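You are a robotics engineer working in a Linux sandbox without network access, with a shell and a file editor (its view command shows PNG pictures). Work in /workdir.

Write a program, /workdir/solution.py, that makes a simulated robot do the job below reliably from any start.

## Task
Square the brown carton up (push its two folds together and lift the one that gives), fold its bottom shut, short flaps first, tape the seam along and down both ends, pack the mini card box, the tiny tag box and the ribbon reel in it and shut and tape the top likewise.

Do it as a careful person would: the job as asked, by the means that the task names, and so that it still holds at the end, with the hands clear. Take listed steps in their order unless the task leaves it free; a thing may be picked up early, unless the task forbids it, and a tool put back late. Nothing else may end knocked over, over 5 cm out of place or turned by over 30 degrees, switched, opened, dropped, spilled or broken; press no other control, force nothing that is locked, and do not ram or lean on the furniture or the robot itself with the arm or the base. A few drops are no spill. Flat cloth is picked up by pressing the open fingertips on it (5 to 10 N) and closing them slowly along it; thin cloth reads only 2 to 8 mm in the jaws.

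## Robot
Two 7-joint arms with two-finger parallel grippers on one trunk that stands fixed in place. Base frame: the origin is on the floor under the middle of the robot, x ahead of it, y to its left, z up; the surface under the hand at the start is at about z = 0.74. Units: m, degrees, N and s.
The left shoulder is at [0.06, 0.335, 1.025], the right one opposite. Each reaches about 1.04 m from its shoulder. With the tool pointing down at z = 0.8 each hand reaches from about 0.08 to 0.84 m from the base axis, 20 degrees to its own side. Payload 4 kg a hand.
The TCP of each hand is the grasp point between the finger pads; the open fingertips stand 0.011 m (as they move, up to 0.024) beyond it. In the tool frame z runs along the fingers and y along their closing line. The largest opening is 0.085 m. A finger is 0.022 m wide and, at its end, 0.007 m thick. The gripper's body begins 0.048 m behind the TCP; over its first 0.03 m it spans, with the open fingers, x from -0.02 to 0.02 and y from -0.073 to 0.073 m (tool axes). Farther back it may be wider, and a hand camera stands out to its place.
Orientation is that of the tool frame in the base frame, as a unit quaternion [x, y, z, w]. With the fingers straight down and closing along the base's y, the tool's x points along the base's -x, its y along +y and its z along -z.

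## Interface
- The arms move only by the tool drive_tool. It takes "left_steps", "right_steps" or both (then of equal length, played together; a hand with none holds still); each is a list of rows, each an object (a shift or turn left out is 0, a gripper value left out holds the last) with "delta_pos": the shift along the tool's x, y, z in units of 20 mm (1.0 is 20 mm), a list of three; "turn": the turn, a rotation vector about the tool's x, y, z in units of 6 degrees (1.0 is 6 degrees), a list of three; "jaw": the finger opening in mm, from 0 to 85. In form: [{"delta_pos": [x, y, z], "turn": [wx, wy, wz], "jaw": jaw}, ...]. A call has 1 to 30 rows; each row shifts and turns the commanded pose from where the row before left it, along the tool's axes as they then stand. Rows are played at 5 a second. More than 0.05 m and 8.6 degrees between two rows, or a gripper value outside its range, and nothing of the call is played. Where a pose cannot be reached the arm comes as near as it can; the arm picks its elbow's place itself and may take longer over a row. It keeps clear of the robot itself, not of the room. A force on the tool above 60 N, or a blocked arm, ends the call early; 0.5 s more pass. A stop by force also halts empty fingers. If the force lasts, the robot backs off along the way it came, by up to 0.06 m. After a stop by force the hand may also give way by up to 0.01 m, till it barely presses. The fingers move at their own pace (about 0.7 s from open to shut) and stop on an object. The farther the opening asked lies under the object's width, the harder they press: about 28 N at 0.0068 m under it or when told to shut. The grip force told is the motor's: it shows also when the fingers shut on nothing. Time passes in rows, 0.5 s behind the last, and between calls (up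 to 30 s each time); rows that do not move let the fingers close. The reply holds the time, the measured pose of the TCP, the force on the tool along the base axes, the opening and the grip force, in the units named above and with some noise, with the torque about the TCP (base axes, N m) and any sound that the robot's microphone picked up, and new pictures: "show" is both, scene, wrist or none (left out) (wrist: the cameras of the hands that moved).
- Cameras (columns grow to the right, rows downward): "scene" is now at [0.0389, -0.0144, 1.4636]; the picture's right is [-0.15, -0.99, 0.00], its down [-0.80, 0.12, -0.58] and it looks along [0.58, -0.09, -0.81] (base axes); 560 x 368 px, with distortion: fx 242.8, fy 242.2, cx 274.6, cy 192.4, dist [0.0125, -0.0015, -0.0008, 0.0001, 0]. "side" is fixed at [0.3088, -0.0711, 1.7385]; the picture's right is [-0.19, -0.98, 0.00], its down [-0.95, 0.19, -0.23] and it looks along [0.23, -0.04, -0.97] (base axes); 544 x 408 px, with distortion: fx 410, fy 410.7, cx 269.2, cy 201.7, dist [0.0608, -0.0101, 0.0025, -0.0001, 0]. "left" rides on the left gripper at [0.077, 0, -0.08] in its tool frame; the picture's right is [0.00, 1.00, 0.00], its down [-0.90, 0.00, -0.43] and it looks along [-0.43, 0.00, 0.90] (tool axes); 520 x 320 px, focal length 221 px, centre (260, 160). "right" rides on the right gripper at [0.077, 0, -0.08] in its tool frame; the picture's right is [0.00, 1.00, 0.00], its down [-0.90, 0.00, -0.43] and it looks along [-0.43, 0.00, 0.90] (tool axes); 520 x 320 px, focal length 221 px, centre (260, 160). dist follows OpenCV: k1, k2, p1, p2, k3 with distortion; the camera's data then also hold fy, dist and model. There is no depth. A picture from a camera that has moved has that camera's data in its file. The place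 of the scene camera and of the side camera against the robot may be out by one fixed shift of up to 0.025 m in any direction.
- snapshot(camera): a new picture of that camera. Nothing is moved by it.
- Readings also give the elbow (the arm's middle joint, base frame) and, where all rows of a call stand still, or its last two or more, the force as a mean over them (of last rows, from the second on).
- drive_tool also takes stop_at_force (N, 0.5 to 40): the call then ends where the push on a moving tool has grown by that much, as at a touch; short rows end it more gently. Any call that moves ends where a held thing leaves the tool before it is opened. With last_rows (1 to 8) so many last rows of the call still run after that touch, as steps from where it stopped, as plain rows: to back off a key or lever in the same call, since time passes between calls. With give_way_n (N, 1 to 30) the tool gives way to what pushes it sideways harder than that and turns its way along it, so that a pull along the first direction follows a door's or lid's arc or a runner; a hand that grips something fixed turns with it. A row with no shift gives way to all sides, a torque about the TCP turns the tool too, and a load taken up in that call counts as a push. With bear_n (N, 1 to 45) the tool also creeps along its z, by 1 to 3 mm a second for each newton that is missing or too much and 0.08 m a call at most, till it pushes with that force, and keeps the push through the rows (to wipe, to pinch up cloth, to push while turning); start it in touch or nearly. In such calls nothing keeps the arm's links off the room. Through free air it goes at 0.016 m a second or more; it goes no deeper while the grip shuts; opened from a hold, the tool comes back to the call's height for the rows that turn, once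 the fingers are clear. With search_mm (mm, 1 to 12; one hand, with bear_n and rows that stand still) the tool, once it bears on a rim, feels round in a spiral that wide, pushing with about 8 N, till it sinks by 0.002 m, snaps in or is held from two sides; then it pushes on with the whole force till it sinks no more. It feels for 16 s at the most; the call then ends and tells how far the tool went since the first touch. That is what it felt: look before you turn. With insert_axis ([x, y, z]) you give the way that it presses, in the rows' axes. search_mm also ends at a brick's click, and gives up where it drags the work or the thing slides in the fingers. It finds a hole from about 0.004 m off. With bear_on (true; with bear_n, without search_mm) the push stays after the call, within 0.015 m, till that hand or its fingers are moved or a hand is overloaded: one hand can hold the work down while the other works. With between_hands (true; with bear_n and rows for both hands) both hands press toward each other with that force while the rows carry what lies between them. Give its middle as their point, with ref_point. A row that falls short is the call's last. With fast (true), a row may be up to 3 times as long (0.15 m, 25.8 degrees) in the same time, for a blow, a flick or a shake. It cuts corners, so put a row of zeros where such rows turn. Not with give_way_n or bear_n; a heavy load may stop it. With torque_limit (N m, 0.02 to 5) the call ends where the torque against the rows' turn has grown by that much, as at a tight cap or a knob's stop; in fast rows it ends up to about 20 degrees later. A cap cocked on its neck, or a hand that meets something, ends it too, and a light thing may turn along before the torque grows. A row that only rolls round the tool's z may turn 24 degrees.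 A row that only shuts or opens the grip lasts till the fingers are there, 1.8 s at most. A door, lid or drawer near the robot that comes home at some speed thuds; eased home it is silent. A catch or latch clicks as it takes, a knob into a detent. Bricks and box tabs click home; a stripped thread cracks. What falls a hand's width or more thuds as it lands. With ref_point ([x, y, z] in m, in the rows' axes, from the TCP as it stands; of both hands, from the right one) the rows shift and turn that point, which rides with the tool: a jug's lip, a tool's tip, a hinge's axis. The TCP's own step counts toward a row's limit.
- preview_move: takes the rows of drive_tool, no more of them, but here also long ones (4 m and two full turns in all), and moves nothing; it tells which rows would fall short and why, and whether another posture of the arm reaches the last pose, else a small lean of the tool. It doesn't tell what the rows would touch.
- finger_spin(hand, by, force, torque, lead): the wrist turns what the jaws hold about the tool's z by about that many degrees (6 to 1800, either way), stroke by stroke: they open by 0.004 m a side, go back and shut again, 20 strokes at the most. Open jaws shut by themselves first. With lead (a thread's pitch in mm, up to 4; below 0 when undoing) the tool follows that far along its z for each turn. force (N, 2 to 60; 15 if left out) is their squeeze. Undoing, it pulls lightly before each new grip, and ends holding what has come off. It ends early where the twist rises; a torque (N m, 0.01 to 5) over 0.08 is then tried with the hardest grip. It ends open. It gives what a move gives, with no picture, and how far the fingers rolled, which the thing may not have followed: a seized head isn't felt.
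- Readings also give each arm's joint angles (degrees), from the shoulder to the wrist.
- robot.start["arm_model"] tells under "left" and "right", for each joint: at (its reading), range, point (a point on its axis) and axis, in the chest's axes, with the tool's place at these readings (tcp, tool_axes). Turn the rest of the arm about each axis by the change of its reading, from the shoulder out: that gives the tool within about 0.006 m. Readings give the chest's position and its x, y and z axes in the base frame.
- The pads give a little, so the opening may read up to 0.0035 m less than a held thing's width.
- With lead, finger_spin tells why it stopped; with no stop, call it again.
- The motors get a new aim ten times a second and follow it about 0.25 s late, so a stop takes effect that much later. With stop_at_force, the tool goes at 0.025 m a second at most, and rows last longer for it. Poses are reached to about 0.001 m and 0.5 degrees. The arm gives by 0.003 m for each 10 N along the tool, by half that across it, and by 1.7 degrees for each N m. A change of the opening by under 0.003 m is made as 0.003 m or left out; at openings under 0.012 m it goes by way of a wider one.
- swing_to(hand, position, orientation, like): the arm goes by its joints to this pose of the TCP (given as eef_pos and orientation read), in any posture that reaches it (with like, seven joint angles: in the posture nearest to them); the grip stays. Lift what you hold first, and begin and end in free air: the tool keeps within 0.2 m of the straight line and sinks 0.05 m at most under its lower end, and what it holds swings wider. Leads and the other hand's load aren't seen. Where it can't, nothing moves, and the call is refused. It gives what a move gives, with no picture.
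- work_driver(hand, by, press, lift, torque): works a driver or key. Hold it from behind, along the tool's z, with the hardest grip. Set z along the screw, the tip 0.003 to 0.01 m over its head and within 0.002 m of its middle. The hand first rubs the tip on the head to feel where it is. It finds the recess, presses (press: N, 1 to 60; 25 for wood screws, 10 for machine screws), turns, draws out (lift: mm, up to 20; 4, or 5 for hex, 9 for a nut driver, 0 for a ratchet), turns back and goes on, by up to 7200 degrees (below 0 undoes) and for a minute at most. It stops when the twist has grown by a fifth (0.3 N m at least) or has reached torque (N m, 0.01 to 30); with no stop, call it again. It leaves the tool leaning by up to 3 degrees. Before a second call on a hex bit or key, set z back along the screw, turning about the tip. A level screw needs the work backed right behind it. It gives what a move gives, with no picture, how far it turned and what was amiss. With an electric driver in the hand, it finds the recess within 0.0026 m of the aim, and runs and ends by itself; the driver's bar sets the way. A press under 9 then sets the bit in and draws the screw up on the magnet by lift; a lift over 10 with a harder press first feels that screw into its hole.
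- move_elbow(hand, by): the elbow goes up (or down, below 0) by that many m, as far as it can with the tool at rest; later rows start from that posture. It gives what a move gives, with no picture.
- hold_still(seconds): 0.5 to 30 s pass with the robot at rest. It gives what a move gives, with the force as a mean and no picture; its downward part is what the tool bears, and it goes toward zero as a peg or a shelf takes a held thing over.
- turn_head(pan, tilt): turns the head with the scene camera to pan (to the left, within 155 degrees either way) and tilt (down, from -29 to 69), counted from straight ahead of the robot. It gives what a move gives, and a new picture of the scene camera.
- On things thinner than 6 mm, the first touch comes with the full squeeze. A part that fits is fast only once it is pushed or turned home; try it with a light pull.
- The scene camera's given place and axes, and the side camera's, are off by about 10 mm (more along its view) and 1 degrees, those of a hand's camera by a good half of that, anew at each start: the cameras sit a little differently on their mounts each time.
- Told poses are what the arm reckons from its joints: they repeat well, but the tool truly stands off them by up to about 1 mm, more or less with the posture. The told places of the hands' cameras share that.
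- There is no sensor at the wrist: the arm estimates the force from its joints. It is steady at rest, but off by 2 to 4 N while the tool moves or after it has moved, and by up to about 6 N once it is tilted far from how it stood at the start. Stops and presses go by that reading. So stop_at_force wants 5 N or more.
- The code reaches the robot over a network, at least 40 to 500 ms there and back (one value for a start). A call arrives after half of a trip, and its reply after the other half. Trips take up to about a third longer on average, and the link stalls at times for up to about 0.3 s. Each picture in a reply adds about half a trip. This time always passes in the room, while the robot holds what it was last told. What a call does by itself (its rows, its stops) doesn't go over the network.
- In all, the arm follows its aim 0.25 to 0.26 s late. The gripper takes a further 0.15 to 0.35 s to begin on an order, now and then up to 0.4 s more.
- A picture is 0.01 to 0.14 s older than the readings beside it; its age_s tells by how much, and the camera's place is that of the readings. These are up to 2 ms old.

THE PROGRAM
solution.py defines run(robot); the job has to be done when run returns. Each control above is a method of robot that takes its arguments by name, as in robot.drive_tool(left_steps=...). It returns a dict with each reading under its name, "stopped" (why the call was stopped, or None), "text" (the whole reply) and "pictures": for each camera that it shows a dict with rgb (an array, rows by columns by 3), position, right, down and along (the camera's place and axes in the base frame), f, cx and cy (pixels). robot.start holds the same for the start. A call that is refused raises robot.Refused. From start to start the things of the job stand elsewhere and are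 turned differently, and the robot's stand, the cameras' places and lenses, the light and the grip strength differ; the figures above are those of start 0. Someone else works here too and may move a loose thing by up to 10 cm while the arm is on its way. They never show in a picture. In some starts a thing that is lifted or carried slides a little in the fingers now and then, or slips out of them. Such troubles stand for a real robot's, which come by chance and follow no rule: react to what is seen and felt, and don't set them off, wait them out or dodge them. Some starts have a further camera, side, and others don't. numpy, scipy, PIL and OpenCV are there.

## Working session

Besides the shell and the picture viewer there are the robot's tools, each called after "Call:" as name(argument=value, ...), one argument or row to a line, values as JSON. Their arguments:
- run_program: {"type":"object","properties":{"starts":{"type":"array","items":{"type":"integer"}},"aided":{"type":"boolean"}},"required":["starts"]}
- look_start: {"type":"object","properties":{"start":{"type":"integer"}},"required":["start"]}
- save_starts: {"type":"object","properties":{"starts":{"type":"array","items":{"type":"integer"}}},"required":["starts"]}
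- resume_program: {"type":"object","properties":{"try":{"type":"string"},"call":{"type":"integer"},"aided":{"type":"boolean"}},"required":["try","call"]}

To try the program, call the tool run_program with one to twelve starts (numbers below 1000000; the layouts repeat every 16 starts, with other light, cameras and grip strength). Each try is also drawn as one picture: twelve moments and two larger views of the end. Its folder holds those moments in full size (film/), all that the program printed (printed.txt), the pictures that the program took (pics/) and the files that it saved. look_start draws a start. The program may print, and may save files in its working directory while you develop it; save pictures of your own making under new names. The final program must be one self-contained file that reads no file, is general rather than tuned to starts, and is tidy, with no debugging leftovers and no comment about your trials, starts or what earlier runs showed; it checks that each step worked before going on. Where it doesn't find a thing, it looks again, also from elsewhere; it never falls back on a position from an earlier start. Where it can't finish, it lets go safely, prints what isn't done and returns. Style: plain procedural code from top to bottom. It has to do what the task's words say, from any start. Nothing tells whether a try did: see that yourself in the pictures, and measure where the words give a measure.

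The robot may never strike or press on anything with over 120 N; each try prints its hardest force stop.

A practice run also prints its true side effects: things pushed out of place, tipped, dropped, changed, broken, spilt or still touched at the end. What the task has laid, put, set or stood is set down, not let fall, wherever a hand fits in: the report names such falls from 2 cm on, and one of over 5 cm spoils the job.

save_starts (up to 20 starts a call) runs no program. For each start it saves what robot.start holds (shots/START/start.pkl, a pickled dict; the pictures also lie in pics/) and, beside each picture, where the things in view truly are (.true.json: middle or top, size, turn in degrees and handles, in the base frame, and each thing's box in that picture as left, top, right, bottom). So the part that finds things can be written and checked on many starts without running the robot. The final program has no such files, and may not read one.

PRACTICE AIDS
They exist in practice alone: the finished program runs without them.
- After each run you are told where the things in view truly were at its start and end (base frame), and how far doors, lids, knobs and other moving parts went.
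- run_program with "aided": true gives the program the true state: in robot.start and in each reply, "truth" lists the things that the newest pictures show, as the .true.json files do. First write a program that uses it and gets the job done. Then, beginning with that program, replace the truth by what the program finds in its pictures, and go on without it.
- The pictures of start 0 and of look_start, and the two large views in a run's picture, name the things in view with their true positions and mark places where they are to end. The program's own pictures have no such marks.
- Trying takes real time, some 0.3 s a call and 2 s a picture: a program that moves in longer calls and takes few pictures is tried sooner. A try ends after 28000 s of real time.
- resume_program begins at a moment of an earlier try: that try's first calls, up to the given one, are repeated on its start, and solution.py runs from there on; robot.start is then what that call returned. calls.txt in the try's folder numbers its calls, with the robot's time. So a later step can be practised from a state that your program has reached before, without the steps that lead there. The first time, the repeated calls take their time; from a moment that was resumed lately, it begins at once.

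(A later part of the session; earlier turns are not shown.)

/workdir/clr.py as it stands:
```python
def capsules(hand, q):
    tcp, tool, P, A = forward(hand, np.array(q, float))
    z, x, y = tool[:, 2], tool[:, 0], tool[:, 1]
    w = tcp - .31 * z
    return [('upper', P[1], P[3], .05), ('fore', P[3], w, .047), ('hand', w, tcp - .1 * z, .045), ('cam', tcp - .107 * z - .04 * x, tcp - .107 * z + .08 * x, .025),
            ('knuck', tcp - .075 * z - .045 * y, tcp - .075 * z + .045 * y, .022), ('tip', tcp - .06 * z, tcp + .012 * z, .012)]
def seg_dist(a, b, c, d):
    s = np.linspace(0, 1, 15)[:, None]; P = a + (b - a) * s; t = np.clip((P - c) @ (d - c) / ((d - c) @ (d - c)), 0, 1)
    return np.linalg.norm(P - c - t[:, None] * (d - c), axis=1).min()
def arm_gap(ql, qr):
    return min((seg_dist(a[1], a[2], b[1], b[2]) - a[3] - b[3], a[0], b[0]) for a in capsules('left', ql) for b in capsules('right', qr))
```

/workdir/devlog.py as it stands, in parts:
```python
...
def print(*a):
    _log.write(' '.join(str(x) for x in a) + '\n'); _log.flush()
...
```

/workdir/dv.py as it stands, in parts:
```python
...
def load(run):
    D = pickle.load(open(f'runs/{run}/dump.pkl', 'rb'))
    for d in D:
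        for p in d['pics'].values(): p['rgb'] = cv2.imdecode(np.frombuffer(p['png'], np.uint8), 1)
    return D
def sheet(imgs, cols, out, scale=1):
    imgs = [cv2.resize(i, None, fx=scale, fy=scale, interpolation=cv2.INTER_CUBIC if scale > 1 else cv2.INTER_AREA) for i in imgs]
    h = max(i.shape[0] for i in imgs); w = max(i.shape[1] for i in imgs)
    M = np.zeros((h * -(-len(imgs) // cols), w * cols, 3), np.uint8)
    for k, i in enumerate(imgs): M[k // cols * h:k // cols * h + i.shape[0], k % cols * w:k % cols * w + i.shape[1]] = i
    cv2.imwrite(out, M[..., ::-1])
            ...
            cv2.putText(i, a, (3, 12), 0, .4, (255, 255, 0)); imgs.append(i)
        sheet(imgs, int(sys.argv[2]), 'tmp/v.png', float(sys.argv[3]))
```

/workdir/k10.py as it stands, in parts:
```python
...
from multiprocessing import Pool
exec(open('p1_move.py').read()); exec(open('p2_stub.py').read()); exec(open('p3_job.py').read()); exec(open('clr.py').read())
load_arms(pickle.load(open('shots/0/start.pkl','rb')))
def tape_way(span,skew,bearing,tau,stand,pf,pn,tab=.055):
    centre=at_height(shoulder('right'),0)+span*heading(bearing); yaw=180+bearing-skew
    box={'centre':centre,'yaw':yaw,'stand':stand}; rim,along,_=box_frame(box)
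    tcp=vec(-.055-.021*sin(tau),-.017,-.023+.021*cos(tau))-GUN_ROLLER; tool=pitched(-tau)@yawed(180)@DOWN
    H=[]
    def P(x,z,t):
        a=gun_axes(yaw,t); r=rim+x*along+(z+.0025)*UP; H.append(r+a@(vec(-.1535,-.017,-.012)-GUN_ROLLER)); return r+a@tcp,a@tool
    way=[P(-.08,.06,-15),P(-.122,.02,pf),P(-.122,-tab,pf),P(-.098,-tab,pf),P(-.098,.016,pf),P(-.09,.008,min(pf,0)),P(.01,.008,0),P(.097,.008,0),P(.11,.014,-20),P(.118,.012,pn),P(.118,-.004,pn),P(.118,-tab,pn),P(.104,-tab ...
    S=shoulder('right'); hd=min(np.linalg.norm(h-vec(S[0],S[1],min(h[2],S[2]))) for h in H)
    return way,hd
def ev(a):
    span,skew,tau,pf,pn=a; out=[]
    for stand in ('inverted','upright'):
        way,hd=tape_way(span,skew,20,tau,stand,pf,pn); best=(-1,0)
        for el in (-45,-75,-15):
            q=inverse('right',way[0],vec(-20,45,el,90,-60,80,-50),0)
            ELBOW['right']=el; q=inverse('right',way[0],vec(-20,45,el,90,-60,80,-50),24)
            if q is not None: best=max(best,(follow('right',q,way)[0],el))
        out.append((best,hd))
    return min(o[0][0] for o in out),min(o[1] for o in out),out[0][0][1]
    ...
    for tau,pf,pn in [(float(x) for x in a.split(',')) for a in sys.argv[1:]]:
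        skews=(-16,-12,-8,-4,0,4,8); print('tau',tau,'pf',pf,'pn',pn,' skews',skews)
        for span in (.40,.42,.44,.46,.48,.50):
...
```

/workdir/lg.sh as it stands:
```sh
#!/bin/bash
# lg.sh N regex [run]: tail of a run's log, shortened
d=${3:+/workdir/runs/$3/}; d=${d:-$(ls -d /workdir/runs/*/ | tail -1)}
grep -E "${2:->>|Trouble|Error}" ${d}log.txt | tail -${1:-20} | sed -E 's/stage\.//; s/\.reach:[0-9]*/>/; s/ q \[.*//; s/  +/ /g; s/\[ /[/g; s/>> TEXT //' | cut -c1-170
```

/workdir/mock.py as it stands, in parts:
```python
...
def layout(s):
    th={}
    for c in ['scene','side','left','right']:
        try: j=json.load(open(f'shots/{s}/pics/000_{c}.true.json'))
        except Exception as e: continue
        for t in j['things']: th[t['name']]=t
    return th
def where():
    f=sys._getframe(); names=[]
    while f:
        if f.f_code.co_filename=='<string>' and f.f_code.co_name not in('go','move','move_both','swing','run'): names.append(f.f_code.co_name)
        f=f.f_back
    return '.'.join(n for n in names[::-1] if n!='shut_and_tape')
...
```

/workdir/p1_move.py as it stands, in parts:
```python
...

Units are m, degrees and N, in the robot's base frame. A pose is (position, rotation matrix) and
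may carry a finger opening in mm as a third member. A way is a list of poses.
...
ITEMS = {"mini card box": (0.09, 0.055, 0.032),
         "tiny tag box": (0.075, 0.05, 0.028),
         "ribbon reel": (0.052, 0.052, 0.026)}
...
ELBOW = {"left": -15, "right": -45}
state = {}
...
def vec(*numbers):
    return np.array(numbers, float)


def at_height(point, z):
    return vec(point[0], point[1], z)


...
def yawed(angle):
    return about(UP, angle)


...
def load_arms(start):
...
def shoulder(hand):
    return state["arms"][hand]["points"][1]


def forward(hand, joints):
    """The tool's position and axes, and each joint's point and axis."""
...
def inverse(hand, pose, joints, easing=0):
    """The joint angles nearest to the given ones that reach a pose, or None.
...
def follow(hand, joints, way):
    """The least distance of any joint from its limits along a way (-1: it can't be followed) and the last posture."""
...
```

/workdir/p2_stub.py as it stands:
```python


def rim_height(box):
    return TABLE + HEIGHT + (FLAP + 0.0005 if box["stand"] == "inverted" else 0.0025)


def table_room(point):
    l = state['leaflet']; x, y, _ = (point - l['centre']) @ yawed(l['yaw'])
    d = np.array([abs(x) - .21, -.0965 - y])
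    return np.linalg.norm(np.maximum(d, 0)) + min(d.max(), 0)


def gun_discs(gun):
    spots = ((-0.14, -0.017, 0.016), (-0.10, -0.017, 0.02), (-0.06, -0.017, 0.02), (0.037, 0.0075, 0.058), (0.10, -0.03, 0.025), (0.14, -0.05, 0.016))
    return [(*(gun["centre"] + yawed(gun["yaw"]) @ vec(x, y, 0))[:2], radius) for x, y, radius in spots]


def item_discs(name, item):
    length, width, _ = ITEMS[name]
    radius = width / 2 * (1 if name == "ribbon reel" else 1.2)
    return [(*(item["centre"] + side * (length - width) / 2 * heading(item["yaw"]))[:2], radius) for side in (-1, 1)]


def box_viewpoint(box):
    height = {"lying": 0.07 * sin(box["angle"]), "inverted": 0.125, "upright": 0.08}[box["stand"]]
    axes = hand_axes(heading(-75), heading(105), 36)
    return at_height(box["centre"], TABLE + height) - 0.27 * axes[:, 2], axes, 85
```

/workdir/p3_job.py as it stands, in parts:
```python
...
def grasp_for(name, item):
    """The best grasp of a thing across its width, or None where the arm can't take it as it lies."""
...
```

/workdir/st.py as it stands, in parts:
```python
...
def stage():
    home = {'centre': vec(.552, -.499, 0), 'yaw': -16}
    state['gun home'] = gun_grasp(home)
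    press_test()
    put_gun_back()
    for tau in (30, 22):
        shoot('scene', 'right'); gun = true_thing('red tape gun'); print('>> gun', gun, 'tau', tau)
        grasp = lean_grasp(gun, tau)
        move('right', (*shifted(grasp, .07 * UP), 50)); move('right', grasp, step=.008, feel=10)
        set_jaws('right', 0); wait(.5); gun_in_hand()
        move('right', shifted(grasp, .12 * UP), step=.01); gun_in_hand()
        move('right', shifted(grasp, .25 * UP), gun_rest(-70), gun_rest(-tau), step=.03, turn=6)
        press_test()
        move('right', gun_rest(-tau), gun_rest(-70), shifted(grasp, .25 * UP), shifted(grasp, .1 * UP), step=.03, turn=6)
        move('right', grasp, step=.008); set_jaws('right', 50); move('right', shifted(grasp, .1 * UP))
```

```bash
cd /workdir && cat vt.py | head -40 && cat > tmp/g.py <<'EOF'
import sys; sys.path.insert(0,'.')
from dv import *
exec(open('p1_move.py').read())
def proj(p,P):
    d=P-np.array(p['position']); z=d@np.array(p['along']); x=d@np.array(p['right'])/z; y=d@np.array(p['down'])/z
    return np.stack([p['cx']+p['f']*x,p['cy']+p['f']*y],-1)
imgs=[]
for run in ('038_start101','038_start103','038_start110'):
    D=load(run); d=[d for d in D if d['tag']=='gun'][0]; g=d['truth']['red tape gun']; p=d['pics']['right']; print(g, {k:v for k,v in p.items() if k not in('rgb','png')})
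    for w in (-.027,):
        u,v=np.meshgrid(np.arange(-.17,.17,.00035),np.arange(.075,-.075,-.00035))
        P=np.array(g['centre'])+np.stack([u,v,u*0+w],-1)@yawed(g['yaw']).T
        q=proj(p,P).astype(np.float32); I=cv2.remap(p['rgb'],q[...,0],q[...,1],cv2.INTER_CUBIC)
        for a in np.arange(-.16,.17,.02): cv2.line(I,(int((a+.17)/.00035),0),(int((a+.17)/.00035),8),(0,0,255),1); cv2.putText(I,'%d'%round(a*1000),(int((a+.17)/.00035)-10,20),0,.35,(0,0,255))
        for b in np.arange(-.06,.07,.02): cv2.line(I,(0,int((.075-b)/.00035)),(8,int((.075-b)/.00035)),(0,0,255),1); cv2.putText(I,'%d'%round(b*1000),(10,int((.075-b)/.00035)),0,.35,(0,0,255))
        cv2.circle(I,(int((.1415+.17)/.00035),int((.075+.0505)/.00035)),int(.012/.00035),(0,255,0),1)
        imgs.append(I)
sheet(imgs,1,'tmp/v.png')
EOF
python3 tmp/g.py
```

```text
import json, numpy as np, cv2
np.set_printoptions(precision=4, suppress=True, linewidth=160)
def load(f):
    j=json.load(open(f.replace('.png','.json')))
    j={k:(np.array(v) if isinstance(v,list) else v) for k,v in j.items()}
    j['rgb']=cv2.imread(f)[:,:,::-1].copy()
    return j
def project(c,P):
    P=np.asarray(P,float); d=P-c['position']
    z=d@c['along']; x=d@c['right']/z; y=d@c['down']/z
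    if 'dist' in c:
        k1,k2,p1,p2,k3=c['dist']; r2=x*x+y*y; s=1+k1*r2+k2*r2**2+k3*r2**3
        x,y=x*s+2*p1*x*y+p2*(r2+2*x*x), y*s+p1*(r2+2*y*y)+2*p2*x*y
    return np.stack([c['cx']+c['f']*x, c['cy']+c.get('fy',c['f'])*y],-1)
def ray(c,u,v):
    if 'dist' in c:
        K=np.array([[c['f'],0,c['cx']],[0,c.get('fy',c['f']),c['cy']],[0,0,1]])
        x,y=cv2.undistortPoints(np.array([[[u,v]]],float),K,np.array(c['dist'],float))[0,0]
    else: x,y=(u-c['cx'])/c['f'],(v-c['cy'])/c['f']
    return c['along']+x*c['right']+y*c['down']
def onz(c,u,v,z):
    d=ray(c,u,v); return c['position']+d*(z-c['position'][2])/d[2]
def ortho(c,o,ex,ey,w,h,res,grid=0.01):
    # o: centre; ex right, ey up
    xs=(np.arange(int(w/res))+.5)*res-w/2; ys=h/2-(np.arange(int(h/res))+.5)*res
    P=np.asarray(o)+xs[None,:,None]*np.asarray(ex)+ys[:,None,None]*np.asarray(ey)
    uv=(project(c,P)-0.5).astype(np.float32)
    im=cv2.remap(c['rgb'],uv[...,0],uv[...,1],cv2.INTER_CUBIC)
    if grid:
        for x in np.arange(-round(w/2/grid),round(w/2/grid)+1):
            for y in np.arange(-round(h/2/grid),round(h/2/grid)+1):
                cv2.circle(im,(int((x*grid+w/2)/res),int((h/2-y*grid)/res)),2 if x%5==0 and y%5==0 else 1,(0,255,255) if x or y else (0,255,0),-1)
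    return im
def save(f,im): cv2.imwrite(f,im[:,:,::-1])
{'name': 'red tape gun', 'centre': [0.552, -0.499, 0.769], 'size': [0.307, 0.125, 0.058], 'yaw': -16.0, 'tilt': 0, 'foot_top_z': [0.74, 0.798], 'handles': [[0.458, -0.49, 0.769]]} {'position': array([ 0.5523, -0.4989,  1.0604]), 'right': array([-0.3305, -0.9438, -0.0018]), 'down': array([-0.9285,  0.3248,  0.1798]), 'along': array([-0.1692,  0.0611, -0.9838]), 'f': 220.9, 'cx': 260.0, 'cy': 160.0, 'age_s': 0.03}
{'name': 'red tape gun', 'centre': [0.411, -0.478, 0.769], 'size': [0.307, 0.125, 0.058], 'yaw': -19.0, 'tilt': 0, 'foot_top_z': [0.74, 0.798], 'handles': [[0.317, -0.464, 0.769]]} {'position': array([ 0.4931, -0.5114,  1.0469]), 'right': array([-0.3743, -0.9273,  0.0023]), 'down': array([-0.82  ,  0.3321,  0.4662]), 'along': array([-0.433 ,  0.1727, -0.8847]), 'f': 220.9, 'cx': 260.0, 'cy': 160.0, 'age_s': 0.088}
{'name': 'red tape gun', 'centre': [0.51, -0.546, 0.769], 'size': [0.307, 0.125, 0.058], 'yaw': 8.0, 'tilt': 0, 'foot_top_z': [0.74, 0.798], 'handles': [[0.419, -0.576, 0.769]]} {'position': array([ 0.5241, -0.5517,  1.0597]), 'right': array([-0.4362, -0.8998,  0.0032]), 'down': array([-0.8764,  0.4256,  0.2253]), 'along': array([-0.2041,  0.0955, -0.9743]), 'f': 220.9, 'cx': 260.0, 'cy': 160.0, 'age_s': 0.022}
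```

View /workdir/tmp/v.png

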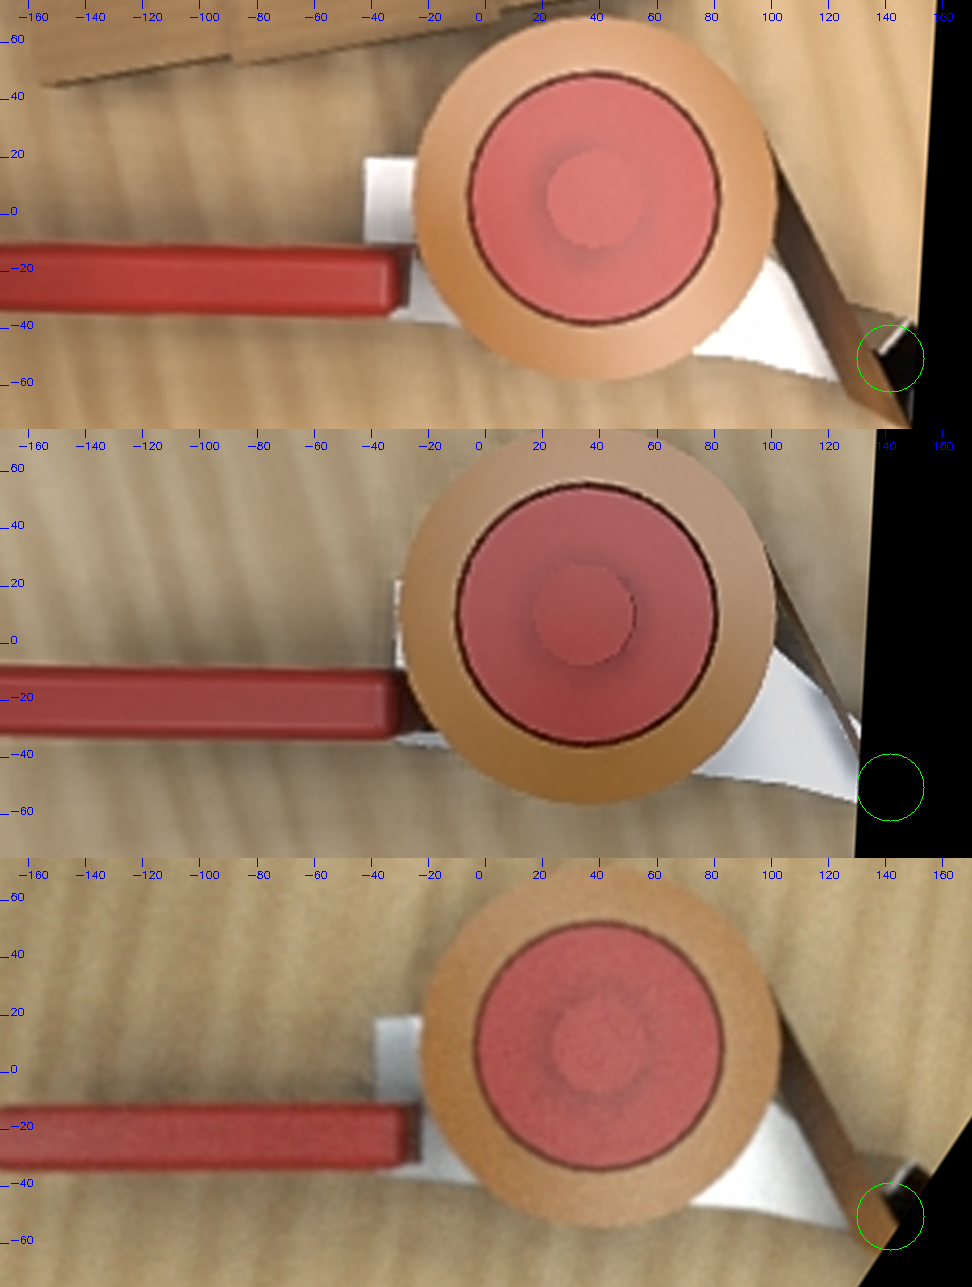

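```bash
cd /workdir && python3 - <<'EOF'
s=open('k10.py').read()
s=s.replace("P(-.122,.02,pf),P(-.122,-tab,pf),P(-.098,-tab,pf),P(-.098,.016,pf),P(-.09,.008,min(pf,0))","P(-.122,.02,-12),P(-.122,-tab,pf),P(-.098,-tab,pf),P(-.098,-.005,pf-8),P(-.098,.016,-10),P(-.09,.008,-10)")
s=s.replace("skews=(-16,-12,-8,-4,0,4,8)","skews=(-16,-13,-10,-7,-4,-1,2)")
open('k10.py','w').write(s)
EOF
python3 k10.py 25,0,-54 32,0,-54 38,0,-54 43,0,-54
```

```text
tau 25.0 pf 0.0 pn -54.0  skews (-16, -13, -10, -7, -4, -1, 2)
 0.40  14/109(-75)  17/ 94(-75)  20/ 80(-75)  17/ 70(-75)  13/ 64(-75)   9/ 63(-75)   6/ 67(-75)
 0.42  10/123(-75)  13/109(-75)  17/ 97(-75)  18/ 88(-75)  14/ 83(-75)  10/ 83(-75)   6/ 86(-75)
 0.44   4/139(-75)   9/126(-75)  13/115(-75)  17/108(-75)  15/103(-75)  11/103(-75)   7/106(-75)
 0.46      -         1/144(-75)   7/134(-75)  12/127(-75)  16/123(-75)  12/123(-75)   7/125(-75)
 0.48      -            -            -         4/147(-75)  10/143(-75)  13/143(-75)   9/145(-75)
 0.50      -            -            -            -            -         8/162(-75)  10/165(-75)
tau 32.0 pf 0.0 pn -54.0  skews (-16, -13, -10, -7, -4, -1, 2)
 0.40  15/109(-75)  18/ 94(-75)  17/ 80(-75)  13/ 70(-75)   9/ 64(-75)   6/ 63(-75)   2/ 67(-75)
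 0.42  11/123(-75)  14/109(-75)  17/ 97(-75)  14/ 88(-75)  10/ 83(-75)   6/ 83(-75)   2/ 86(-75)
 0.44   5/139(-75)   9/126(-75)  13/115(-75)  14/108(-75)  10/103(-75)   6/103(-75)   2/106(-75)
 0.46      -         2/144(-75)   7/134(-75)  12/127(-75)  11/123(-75)   7/123(-75)   3/125(-75)
 0.48      -            -            -         4/147(-75)  10/143(-75)   8/143(-75)   3/145(-75)
 0.50      -            -            -            -            -         7/162(-75)   5/165(-75)
tau 38.0 pf 0.0 pn -54.0  skews (-16, -13, -10, -7, -4, -1, 2)
 0.40  16/109(-75)  17/ 94(-75)  14/ 80(-75)  10/ 70(-75)   6/ 64(-75)   2/ 63(-75)      -      
 0.42  12/123(-75)  15/109(-75)  14/ 97(-75)  10/ 88(-75)   6/ 83(-75)   2/ 83(-75)      -      
 0.44   7/139(-75)  10/126(-75)  14/115(-75)  11/108(-75)   6/103(-75)   2/103(-75)      -      
 0.46      -         3/144(-75)   8/134(-75)  11/127(-75)   7/123(-75)   3/123(-75)      -      
 0.48      -            -            -         4/147(-75)   8/143(-75)   3/143(-75)      -      
 0.50      -            -            -            -            -         4/162(-75)   0/165(-75)
tau 43.0 pf 0.0 pn -54.0  skews (-16, -13, -10, -7, -4, -1, 2)
 0.40  16/109(-75)  15/ 94(-75)  11/ 80(-75)   7/ 70(-75)   3/ 64(-75)   0/ 63(-75)      -      
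 0.42  13/123(-75)  15/109(-75)  11/ 97(-75)   7/ 88(-75)   3/ 83(-75)      -            -      
 0.44   8/139(-75)  11/126(-75)  11/115(-75)   7/108(-75)   3/103(-75)      -            -      
 0.46   0/155(-75)   4/144(-75)   8/134(-75)   8/127(-75)   4/123(-75)      -            -      
 0.48      -            -            -         4/147(-75)   4/143(-75)   0/143(-75)      -      
 0.50      -            -            -            -            -         0/162(-75)      -      
```

```bash
cd /workdir && cat > tmp/k.py <<'EOF'
src=open('k10.py').read(); exec(src[:src.index('def ev')])
for tau in (30,38):
  for el in (-30,-45,-60,-75,-90):
    ELBOW['right']=el; out=[]
    for span,skew in ((.42,-13),(.44,-10),(.46,-7),(.44,-6),(.44,-14)):
        m=[]
        for stand in ('inverted','upright'):
            way,hd=tape_way(span,skew,20,tau,stand,0,-54)
            q=inverse('right',way[0],vec(-20,45,el,90,-60,80,-50),24)
            m.append(follow('right',q,way)[0] if q is not None else -1)
        out.append('%3d/%3d'%tuple(m))
    print(tau,el,' '.join(out))
ELBOW['right']=-60
way,hd=tape_way(.44,-10,20,34,'inverted',0,-54); q=inverse('right',way[0],vec(-20,45,-60,90,-60,80,-50),24)
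for a,b in zip(way,way[1:]):
    q=follow('right',q,[a,b])[1]; print(q.round(),forward('right',q)[2][3].round(2))
EOF
python3 tmp/k.py
```

```text
30 -30   5/ 15   8/ 15   8/ 15   9/ 13   5/ 11
30 -45  10/ 18  11/ 17  10/ 16  14/ 14   6/ 13
30 -60  13/ 19  12/ 19  11/ 16  15/ 14   7/ 14
30 -75  14/ 20  13/ 20  12/ 17  15/ 14   8/ 15
30 -90  14/ 20  13/ 19  12/ 17  15/ 14   8/ 14
38 -30   6/ 17   9/ 14  10/ 10  10/  8   7/ 15
38 -45  10/ 17  12/ 14  11/ 11  11/  9   8/ 16
38 -60  14/ 18  13/ 14  12/ 11  11/  9   9/ 17
38 -75  15/ 18  14/ 15  12/ 11  11/  9   9/ 17
38 -90  14/ 18  13/ 15  12/ 11  11/  9   8/ 16
[-22.  53. -57.  50. -15.  95. -76.] [ 0.36 -0.46  1.28]
[-11.  64. -51.  34. -11. 104. -83.] [ 0.43 -0.41  1.21]
[-15.  61. -52.  43. -12. 100. -82.] [ 0.41 -0.43  1.23]
[-23.  54. -56.  53. -14.  95. -77.] [ 0.37 -0.47  1.28]
[-24.  52. -57.  54. -15.  95. -76.] [ 0.36 -0.47  1.29]
[-26.  51. -57.  57. -15.  93. -75.] [ 0.35 -0.48  1.29]
[-31.  48. -57.  64. -17.  97. -80.] [ 0.32 -0.49  1.31]
[-44.  41. -60.  80. -19.  95. -73.] [ 0.25 -0.52  1.35]
[-73.  34. -72.  99. -23.  88. -46.] [ 0.12 -0.55  1.38]
[-106.   50.  -81.  122.  -17.   79.   -7.] [-0.04 -0.63  1.3 ]
[-105.   51.  -79.  123.  -15.   77.   -6.] [-0.03 -0.64  1.29]
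[-101.   57.  -72.  126.   -9.   70.   -3.] [-0.02 -0.67  1.26]
[-83.  42. -72. 115. -19.  74. -25.] [ 0.09 -0.61  1.34]
[-94.  45. -73. 121. -16.  75. -16.] [ 0.03 -0.62  1.32]
[-85.  30. -78. 101. -26.  94. -40.] [ 0.07 -0.53  1.39]
```

```bash
cd /workdir && ./lg.sh 30 'fold_short|box ' 036_start0 | cut -c1-200; ls runs/036_start0 runs/036_start0/film; sed -n 325,350p runs/036_start0/calls.txt | tr '\n' ';'; python3 dv.py 036_start0
```

```text
>> #156 t480 box inverted [0.497 -0.18 ] z0.854 y194 a87.7 d [-0. -1.] 0 bb=90 fb=90 lb=90 rb=92
>> #197 t567 box inverted [0.503 -0.177] z0.854 y195 a87.6 d [6. 3.] 1 bb=90 fb=90 lb=91 rb=92
>> #224 t651 box upright [0.497 -0.18 ] z0.788 y194 a92.4 d [-0. -1.] 0 bb=90 fb=90 lb=90 rb=90
>> #240 t699 box upright [0.497 -0.179] z0.788 y194 a92.4 d [0. 1.] 0 bb=90 bt=-22 fb=90 ft=-25 lb=90 rb=90
>> #253 t721 box upright [0.497 -0.179] z0.788 y194 a92.4 d [0. 0.] 0 bb=90 bt=-22 fb=90 ft=-25 lb=90 rb=90
>> #265 t743 box upright [0.497 -0.179] z0.788 y194 a92.4 d [0. 0.] 0 bb=90 bt=-22 fb=90 ft=-25 lb=90 rb=90
>> #276 t762 box upright [0.497 -0.179] z0.788 y194 a92.4 d [0. 0.] 0 bb=90 bt=-22 fb=90 ft=-25 lb=90 rb=90
>> #286 t780 box upright [0.497 -0.179] z0.788 y194 a92.4 d [0. 0.] 0 bb=90 bt=-22 fb=90 ft=-25 lb=90 rb=90
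>> #314 t846 box upright [0.497 -0.179] z0.788 y194 a92.4 d [0. 0.] 0 bb=90 bt=-22 fb=90 ft=-25 lb=90 rb=90
>> #326 t866 box upright [0.497 -0.179] z0.788 y194 a92.4 d [0. 0.] 0 bb=90 bt=-22 fb=90 ft=-25 lb=90 rb=90
 #327 t870 fold_short_flaps> r [0.621 -0.147 0.962] e [0 1 0] 0.2 F [-1 1 0] T [-0.3 -0.2 -0.1] g0.0
 #328 t871 fold_short_flaps> l [0.455 -0.025 1.091] e [0 0 1] 0.2 F [2 -2 2] T [0.3 0.3 -0.2] g85.3
 #329 swing fold_short_flaps> left [64. 32. -15. 63. 33. 74. -99.] [66. 31. -12. 63. 32. 74. -98.]
 #330 t881 fold_short_flaps> l [0.362 -0.208 0.956] e [0 -1 0] 0.2 F [2 -1 3] T [0.2 0.5 0. ] g0.0
 #331 t883 fold_short_flaps:634 l [0.363 -0.208 0.895] e [0 0 0] 0.2 F [0 0 3] T [0.1 0.4 0. ] g0.0
 #331 t883 fold_short_flaps:634 r [0.621 -0.148 0.902] e [0 0 0] 0.2 F [0 1 0] T [-0.2 0.1 -0. ] g0.0
 #332 t888 fold_short_flaps:635 l [0.444 -0.193 0.826] e [0 -1 4] 1.2 F [-3 -2 7] T [0.2 -0.5 0.3] g0.0
 #332 t888 fold_short_flaps:635 r [0.541 -0.168 0.822] e [0 -1 1] 0.8 F [3 -1 2] T [-0.2 0.4 0.2] g0.0
 #338 t1045 fold_short_flaps:637 l [0.429 -0.198 0.947] e [0 -1 1] 0.2 F [2 -2 1] T [0.3 0.3 0. ] g0.0
 #338 t1045 fold_short_flaps:637 r [0.558 -0.163 0.95 ] e [-1 0 0] 0.3 F [1 1 -2] T [-0.1 0.1 -0.2] g0.0
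>> #344 t1059 box upright [0.495 -0.182] z0.788 y197 a92.4 d [-1. -3.] 3 bb=90 bt=-22 fb=90 ft=-24 lb=90 lt=80 rb=90 rt=76
 box = find_box(fold_long_flaps(box))
runs/036_start0:
calls.txt
dump.pkl
film
film.png
log.txt
pics
printed.txt
solution.py

runs/036_start0/film:
00_478s.png
01_480s.png
02_533s.png
03_567s.png
04_629s.png
05_686s.png
06_743s.png
07_780s.png
08_846s.png
09_919s.png
10_1041s.png
11_1082s.png
325 865.9 s snapshot;326 866.0 s snapshot;327 870.2 s drive_tool;328 871.4 s drive_tool;329 880.0 s swing_to;330 881.4 s drive_tool;331 882.6 s drive_tool;332 888.1 s drive_tool;333 918.7 s hold_still;334 949.2 s hold_still;335 979.8 s hold_still;336 1010.4 s hold_still;337 1040.9 s hold_still;338 1044.6 s drive_tool;339 1048.6 s drive_tool;340 1050.0 s drive_tool;341 1058.3 s swing_to;342 1059.4 s drive_tool;343 1059.4 s snapshot;344 1059.5 s snapshot;345 1060.7 s drive_tool;346 1071.5 s swing_to;347 1073.4 s drive_tool;348 1077.1 s drive_tool;349 1078.4 s drive_tool;350 1081.8 s drive_tool;0:box#156sl 1:held#157r 2:far#169l 3:held#173r 4:box#197sl 5:box#224sl 6:box#240sl 7:item#242l 8:item#246l 9:box#253sl 10:box#265sl 11:item#267l 12:item#269l 13:box#276sl 14:box#286sl 15:item#289l 16:item#293l 17:item#295l 18:item#299l 19:item#304l 20:item#306l 21:box#314sl 22:box#326sl 23:box#344sl
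```

```bash
cd /workdir && ./lg.sh 12 '>> item' 036_start0 | cut -c1-150; cat > tmp/k.py <<'EOF'
import sys, pickle, json, numpy as np
src=open('mock.py').read(); exec(src[:src.index('def where')])
load_arms(pickle.load(open('shots/0/start.pkl','rb')))
for s in range(16):
    T=layout(s); th=lambda n:{'centre':at_height(T[n]['centre'],0),'yaw':T[n]['yaw']}
    state['discs']={n:item_discs(n,th(n)) for n in ITEMS}; state['discs']['gun']=gun_discs(th('red tape gun'))
    print(s,' | '.join('%s d%.2f %s'%(np.r_[th(n)['centre'][:2],th(n)['yaw']].round(2).tolist(),np.linalg.norm((th(n)['centre']-shoulder('left'))[:2]),'ok' if grasp_for(n,th(n)) is not None else 'FAR') for n in ITEMS))
EOF
python3 tmp/k.py
```

```text
>> item card [0.633, 0.079, 0.756] y9 t0 | tag [0.503, 0.1, 0.754] y144 t0 | reel [0.764, 0.078, 0.753] y-167 t0 | tape [0.544, -0.519, 0.769] y5 t0
>> item card [0.633, 0.079, 0.756] y9 t0 | tag [0.503, 0.1, 0.754] y144 t0 | reel [0.764, 0.078, 0.753] y-167 t0 | tape [0.544, -0.519, 0.769] y5 t0
>> item card [0.554, -0.174, 0.763] y-75 t0 | tag [0.503, 0.1, 0.754] y144 t0 | reel [0.764, 0.078, 0.753] y-167 t0 | tape [0.544, -0.519, 0.769] y5 t
>> item card [0.554, -0.174, 0.763] y-75 t0 | tag [0.503, 0.1, 0.754] y144 t0 | reel [0.764, 0.078, 0.753] y-167 t0 | tape [0.544, -0.519, 0.769] y5 t
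>> item card [0.554, -0.174, 0.763] y-75 t0 | tag [0.447, -0.201, 0.761] y104 t0 | reel [0.764, 0.078, 0.753] y-167 t0 | tape [0.544, -0.519, 0.769] y
>> item card [0.554, -0.174, 0.763] y-75 t0 | tag [0.447, -0.201, 0.761] y104 t0 | reel [0.801, 0.068, 0.753] y-168 t0 | tape [0.544, -0.519, 0.769] y
>> item card [0.554, -0.174, 0.763] y-75 t0 | tag [0.447, -0.201, 0.761] y104 t0 | reel [0.844, 0.057, 0.753] y-167 t0 | tape [0.544, -0.519, 0.769] y
>> item card [0.554, -0.174, 0.763] y-75 t0 | tag [0.447, -0.201, 0.761] y104 t0 | reel [0.827, 0.061, 0.753] y-167 t0 | tape [0.544, -0.519, 0.769] y
>> item card [0.554, -0.174, 0.763] y-75 t0 | tag [0.447, -0.201, 0.761] y104 t0 | reel [0.806, 0.066, 0.753] y-167 t0 | tape [0.544, -0.519, 0.769] y
>> item card [0.554, -0.174, 0.763] y-75 t0 | tag [0.447, -0.201, 0.761] y104 t0 | reel [0.806, 0.066, 0.753] y-167 t0 | tape [0.544, -0.519, 0.769] y
0 [0.63, 0.08, 9.0] d0.63 ok | [0.5, 0.1, 144.0] d0.50 ok | [0.76, 0.08, -167.0] d0.75 ok
1 [0.49, 0.16, 138.0] d0.46 ok | [0.38, 0.0, 97.0] d0.47 ok | [0.68, 0.12, 163.0] d0.65 ok
2 [0.48, 0.16, -95.0] d0.45 ok | [0.38, 0.11, 128.0] d0.39 ok | [0.59, 0.06, -128.0] d0.60 ok
3 [0.58, 0.12, -124.0] d0.56 ok | [0.59, 0.01, 173.0] d0.62 ok | [0.68, 0.15, 22.0] d0.65 ok
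4 [0.64, 0.07, 21.0] d0.63 ok | [0.33, 0.0, -179.0] d0.43 ok | [0.49, 0.04, -120.0] d0.52 ok
5 [0.57, 0.04, 119.0] d0.59 ok | [0.69, 0.06, -52.0] d0.69 ok | [0.38, -0.05, -87.0] d0.50 ok
6 [0.5, 0.02, 145.0] d0.54 ok | [0.38, -0.05, 50.0] d0.50 ok | [0.64, -0.08, 81.0] d0.71 ok
7 [0.45, 0.07, 16.0] d0.48 ok | [0.33, 0.1, 166.0] d0.36 ok | [0.53, 0.16, -142.0] d0.50 ok
8 [0.57, 0.17, -73.0] d0.53 ok | [0.3, 0.22, 57.0] d0.26 ok | [0.29, 0.12, -162.0] d0.32 ok
9 [0.73, 0.09, 111.0] d0.71 ok | [0.43, 0.11, 42.0] d0.44 ok | [0.61, 0.06, 65.0] d0.62 ok
10 [0.46, 0.05, 99.0] d0.49 ok | [0.33, 0.04, 113.0] d0.40 ok | [0.63, 0.1, 5.0] d0.61 ok
11 [0.52, 0.0, -85.0] d0.57 ok | [0.62, 0.08, -178.0] d0.62 ok | [0.64, -0.03, 131.0] d0.68 ok
12 [0.54, 0.1, 113.0] d0.54 ok | [0.35, 0.11, 89.0] d0.37 ok | [0.65, 0.13, 51.0] d0.63 ok
13 [0.56, 0.03, 176.0] d0.58 ok | [0.43, 0.05, -133.0] d0.47 ok | [0.7, 0.0, 137.0] d0.72 ok
14 [0.62, 0.07, 98.0] d0.62 ok | [0.34, 0.06, -54.0] d0.39 ok | [0.45, 0.03, 25.0] d0.49 ok
15 [0.48, 0.09, 90.0] d0.49 ok | [0.37, 0.08, -65.0] d0.41 ok | [0.68, 0.11, 144.0] d0.65 ok
```

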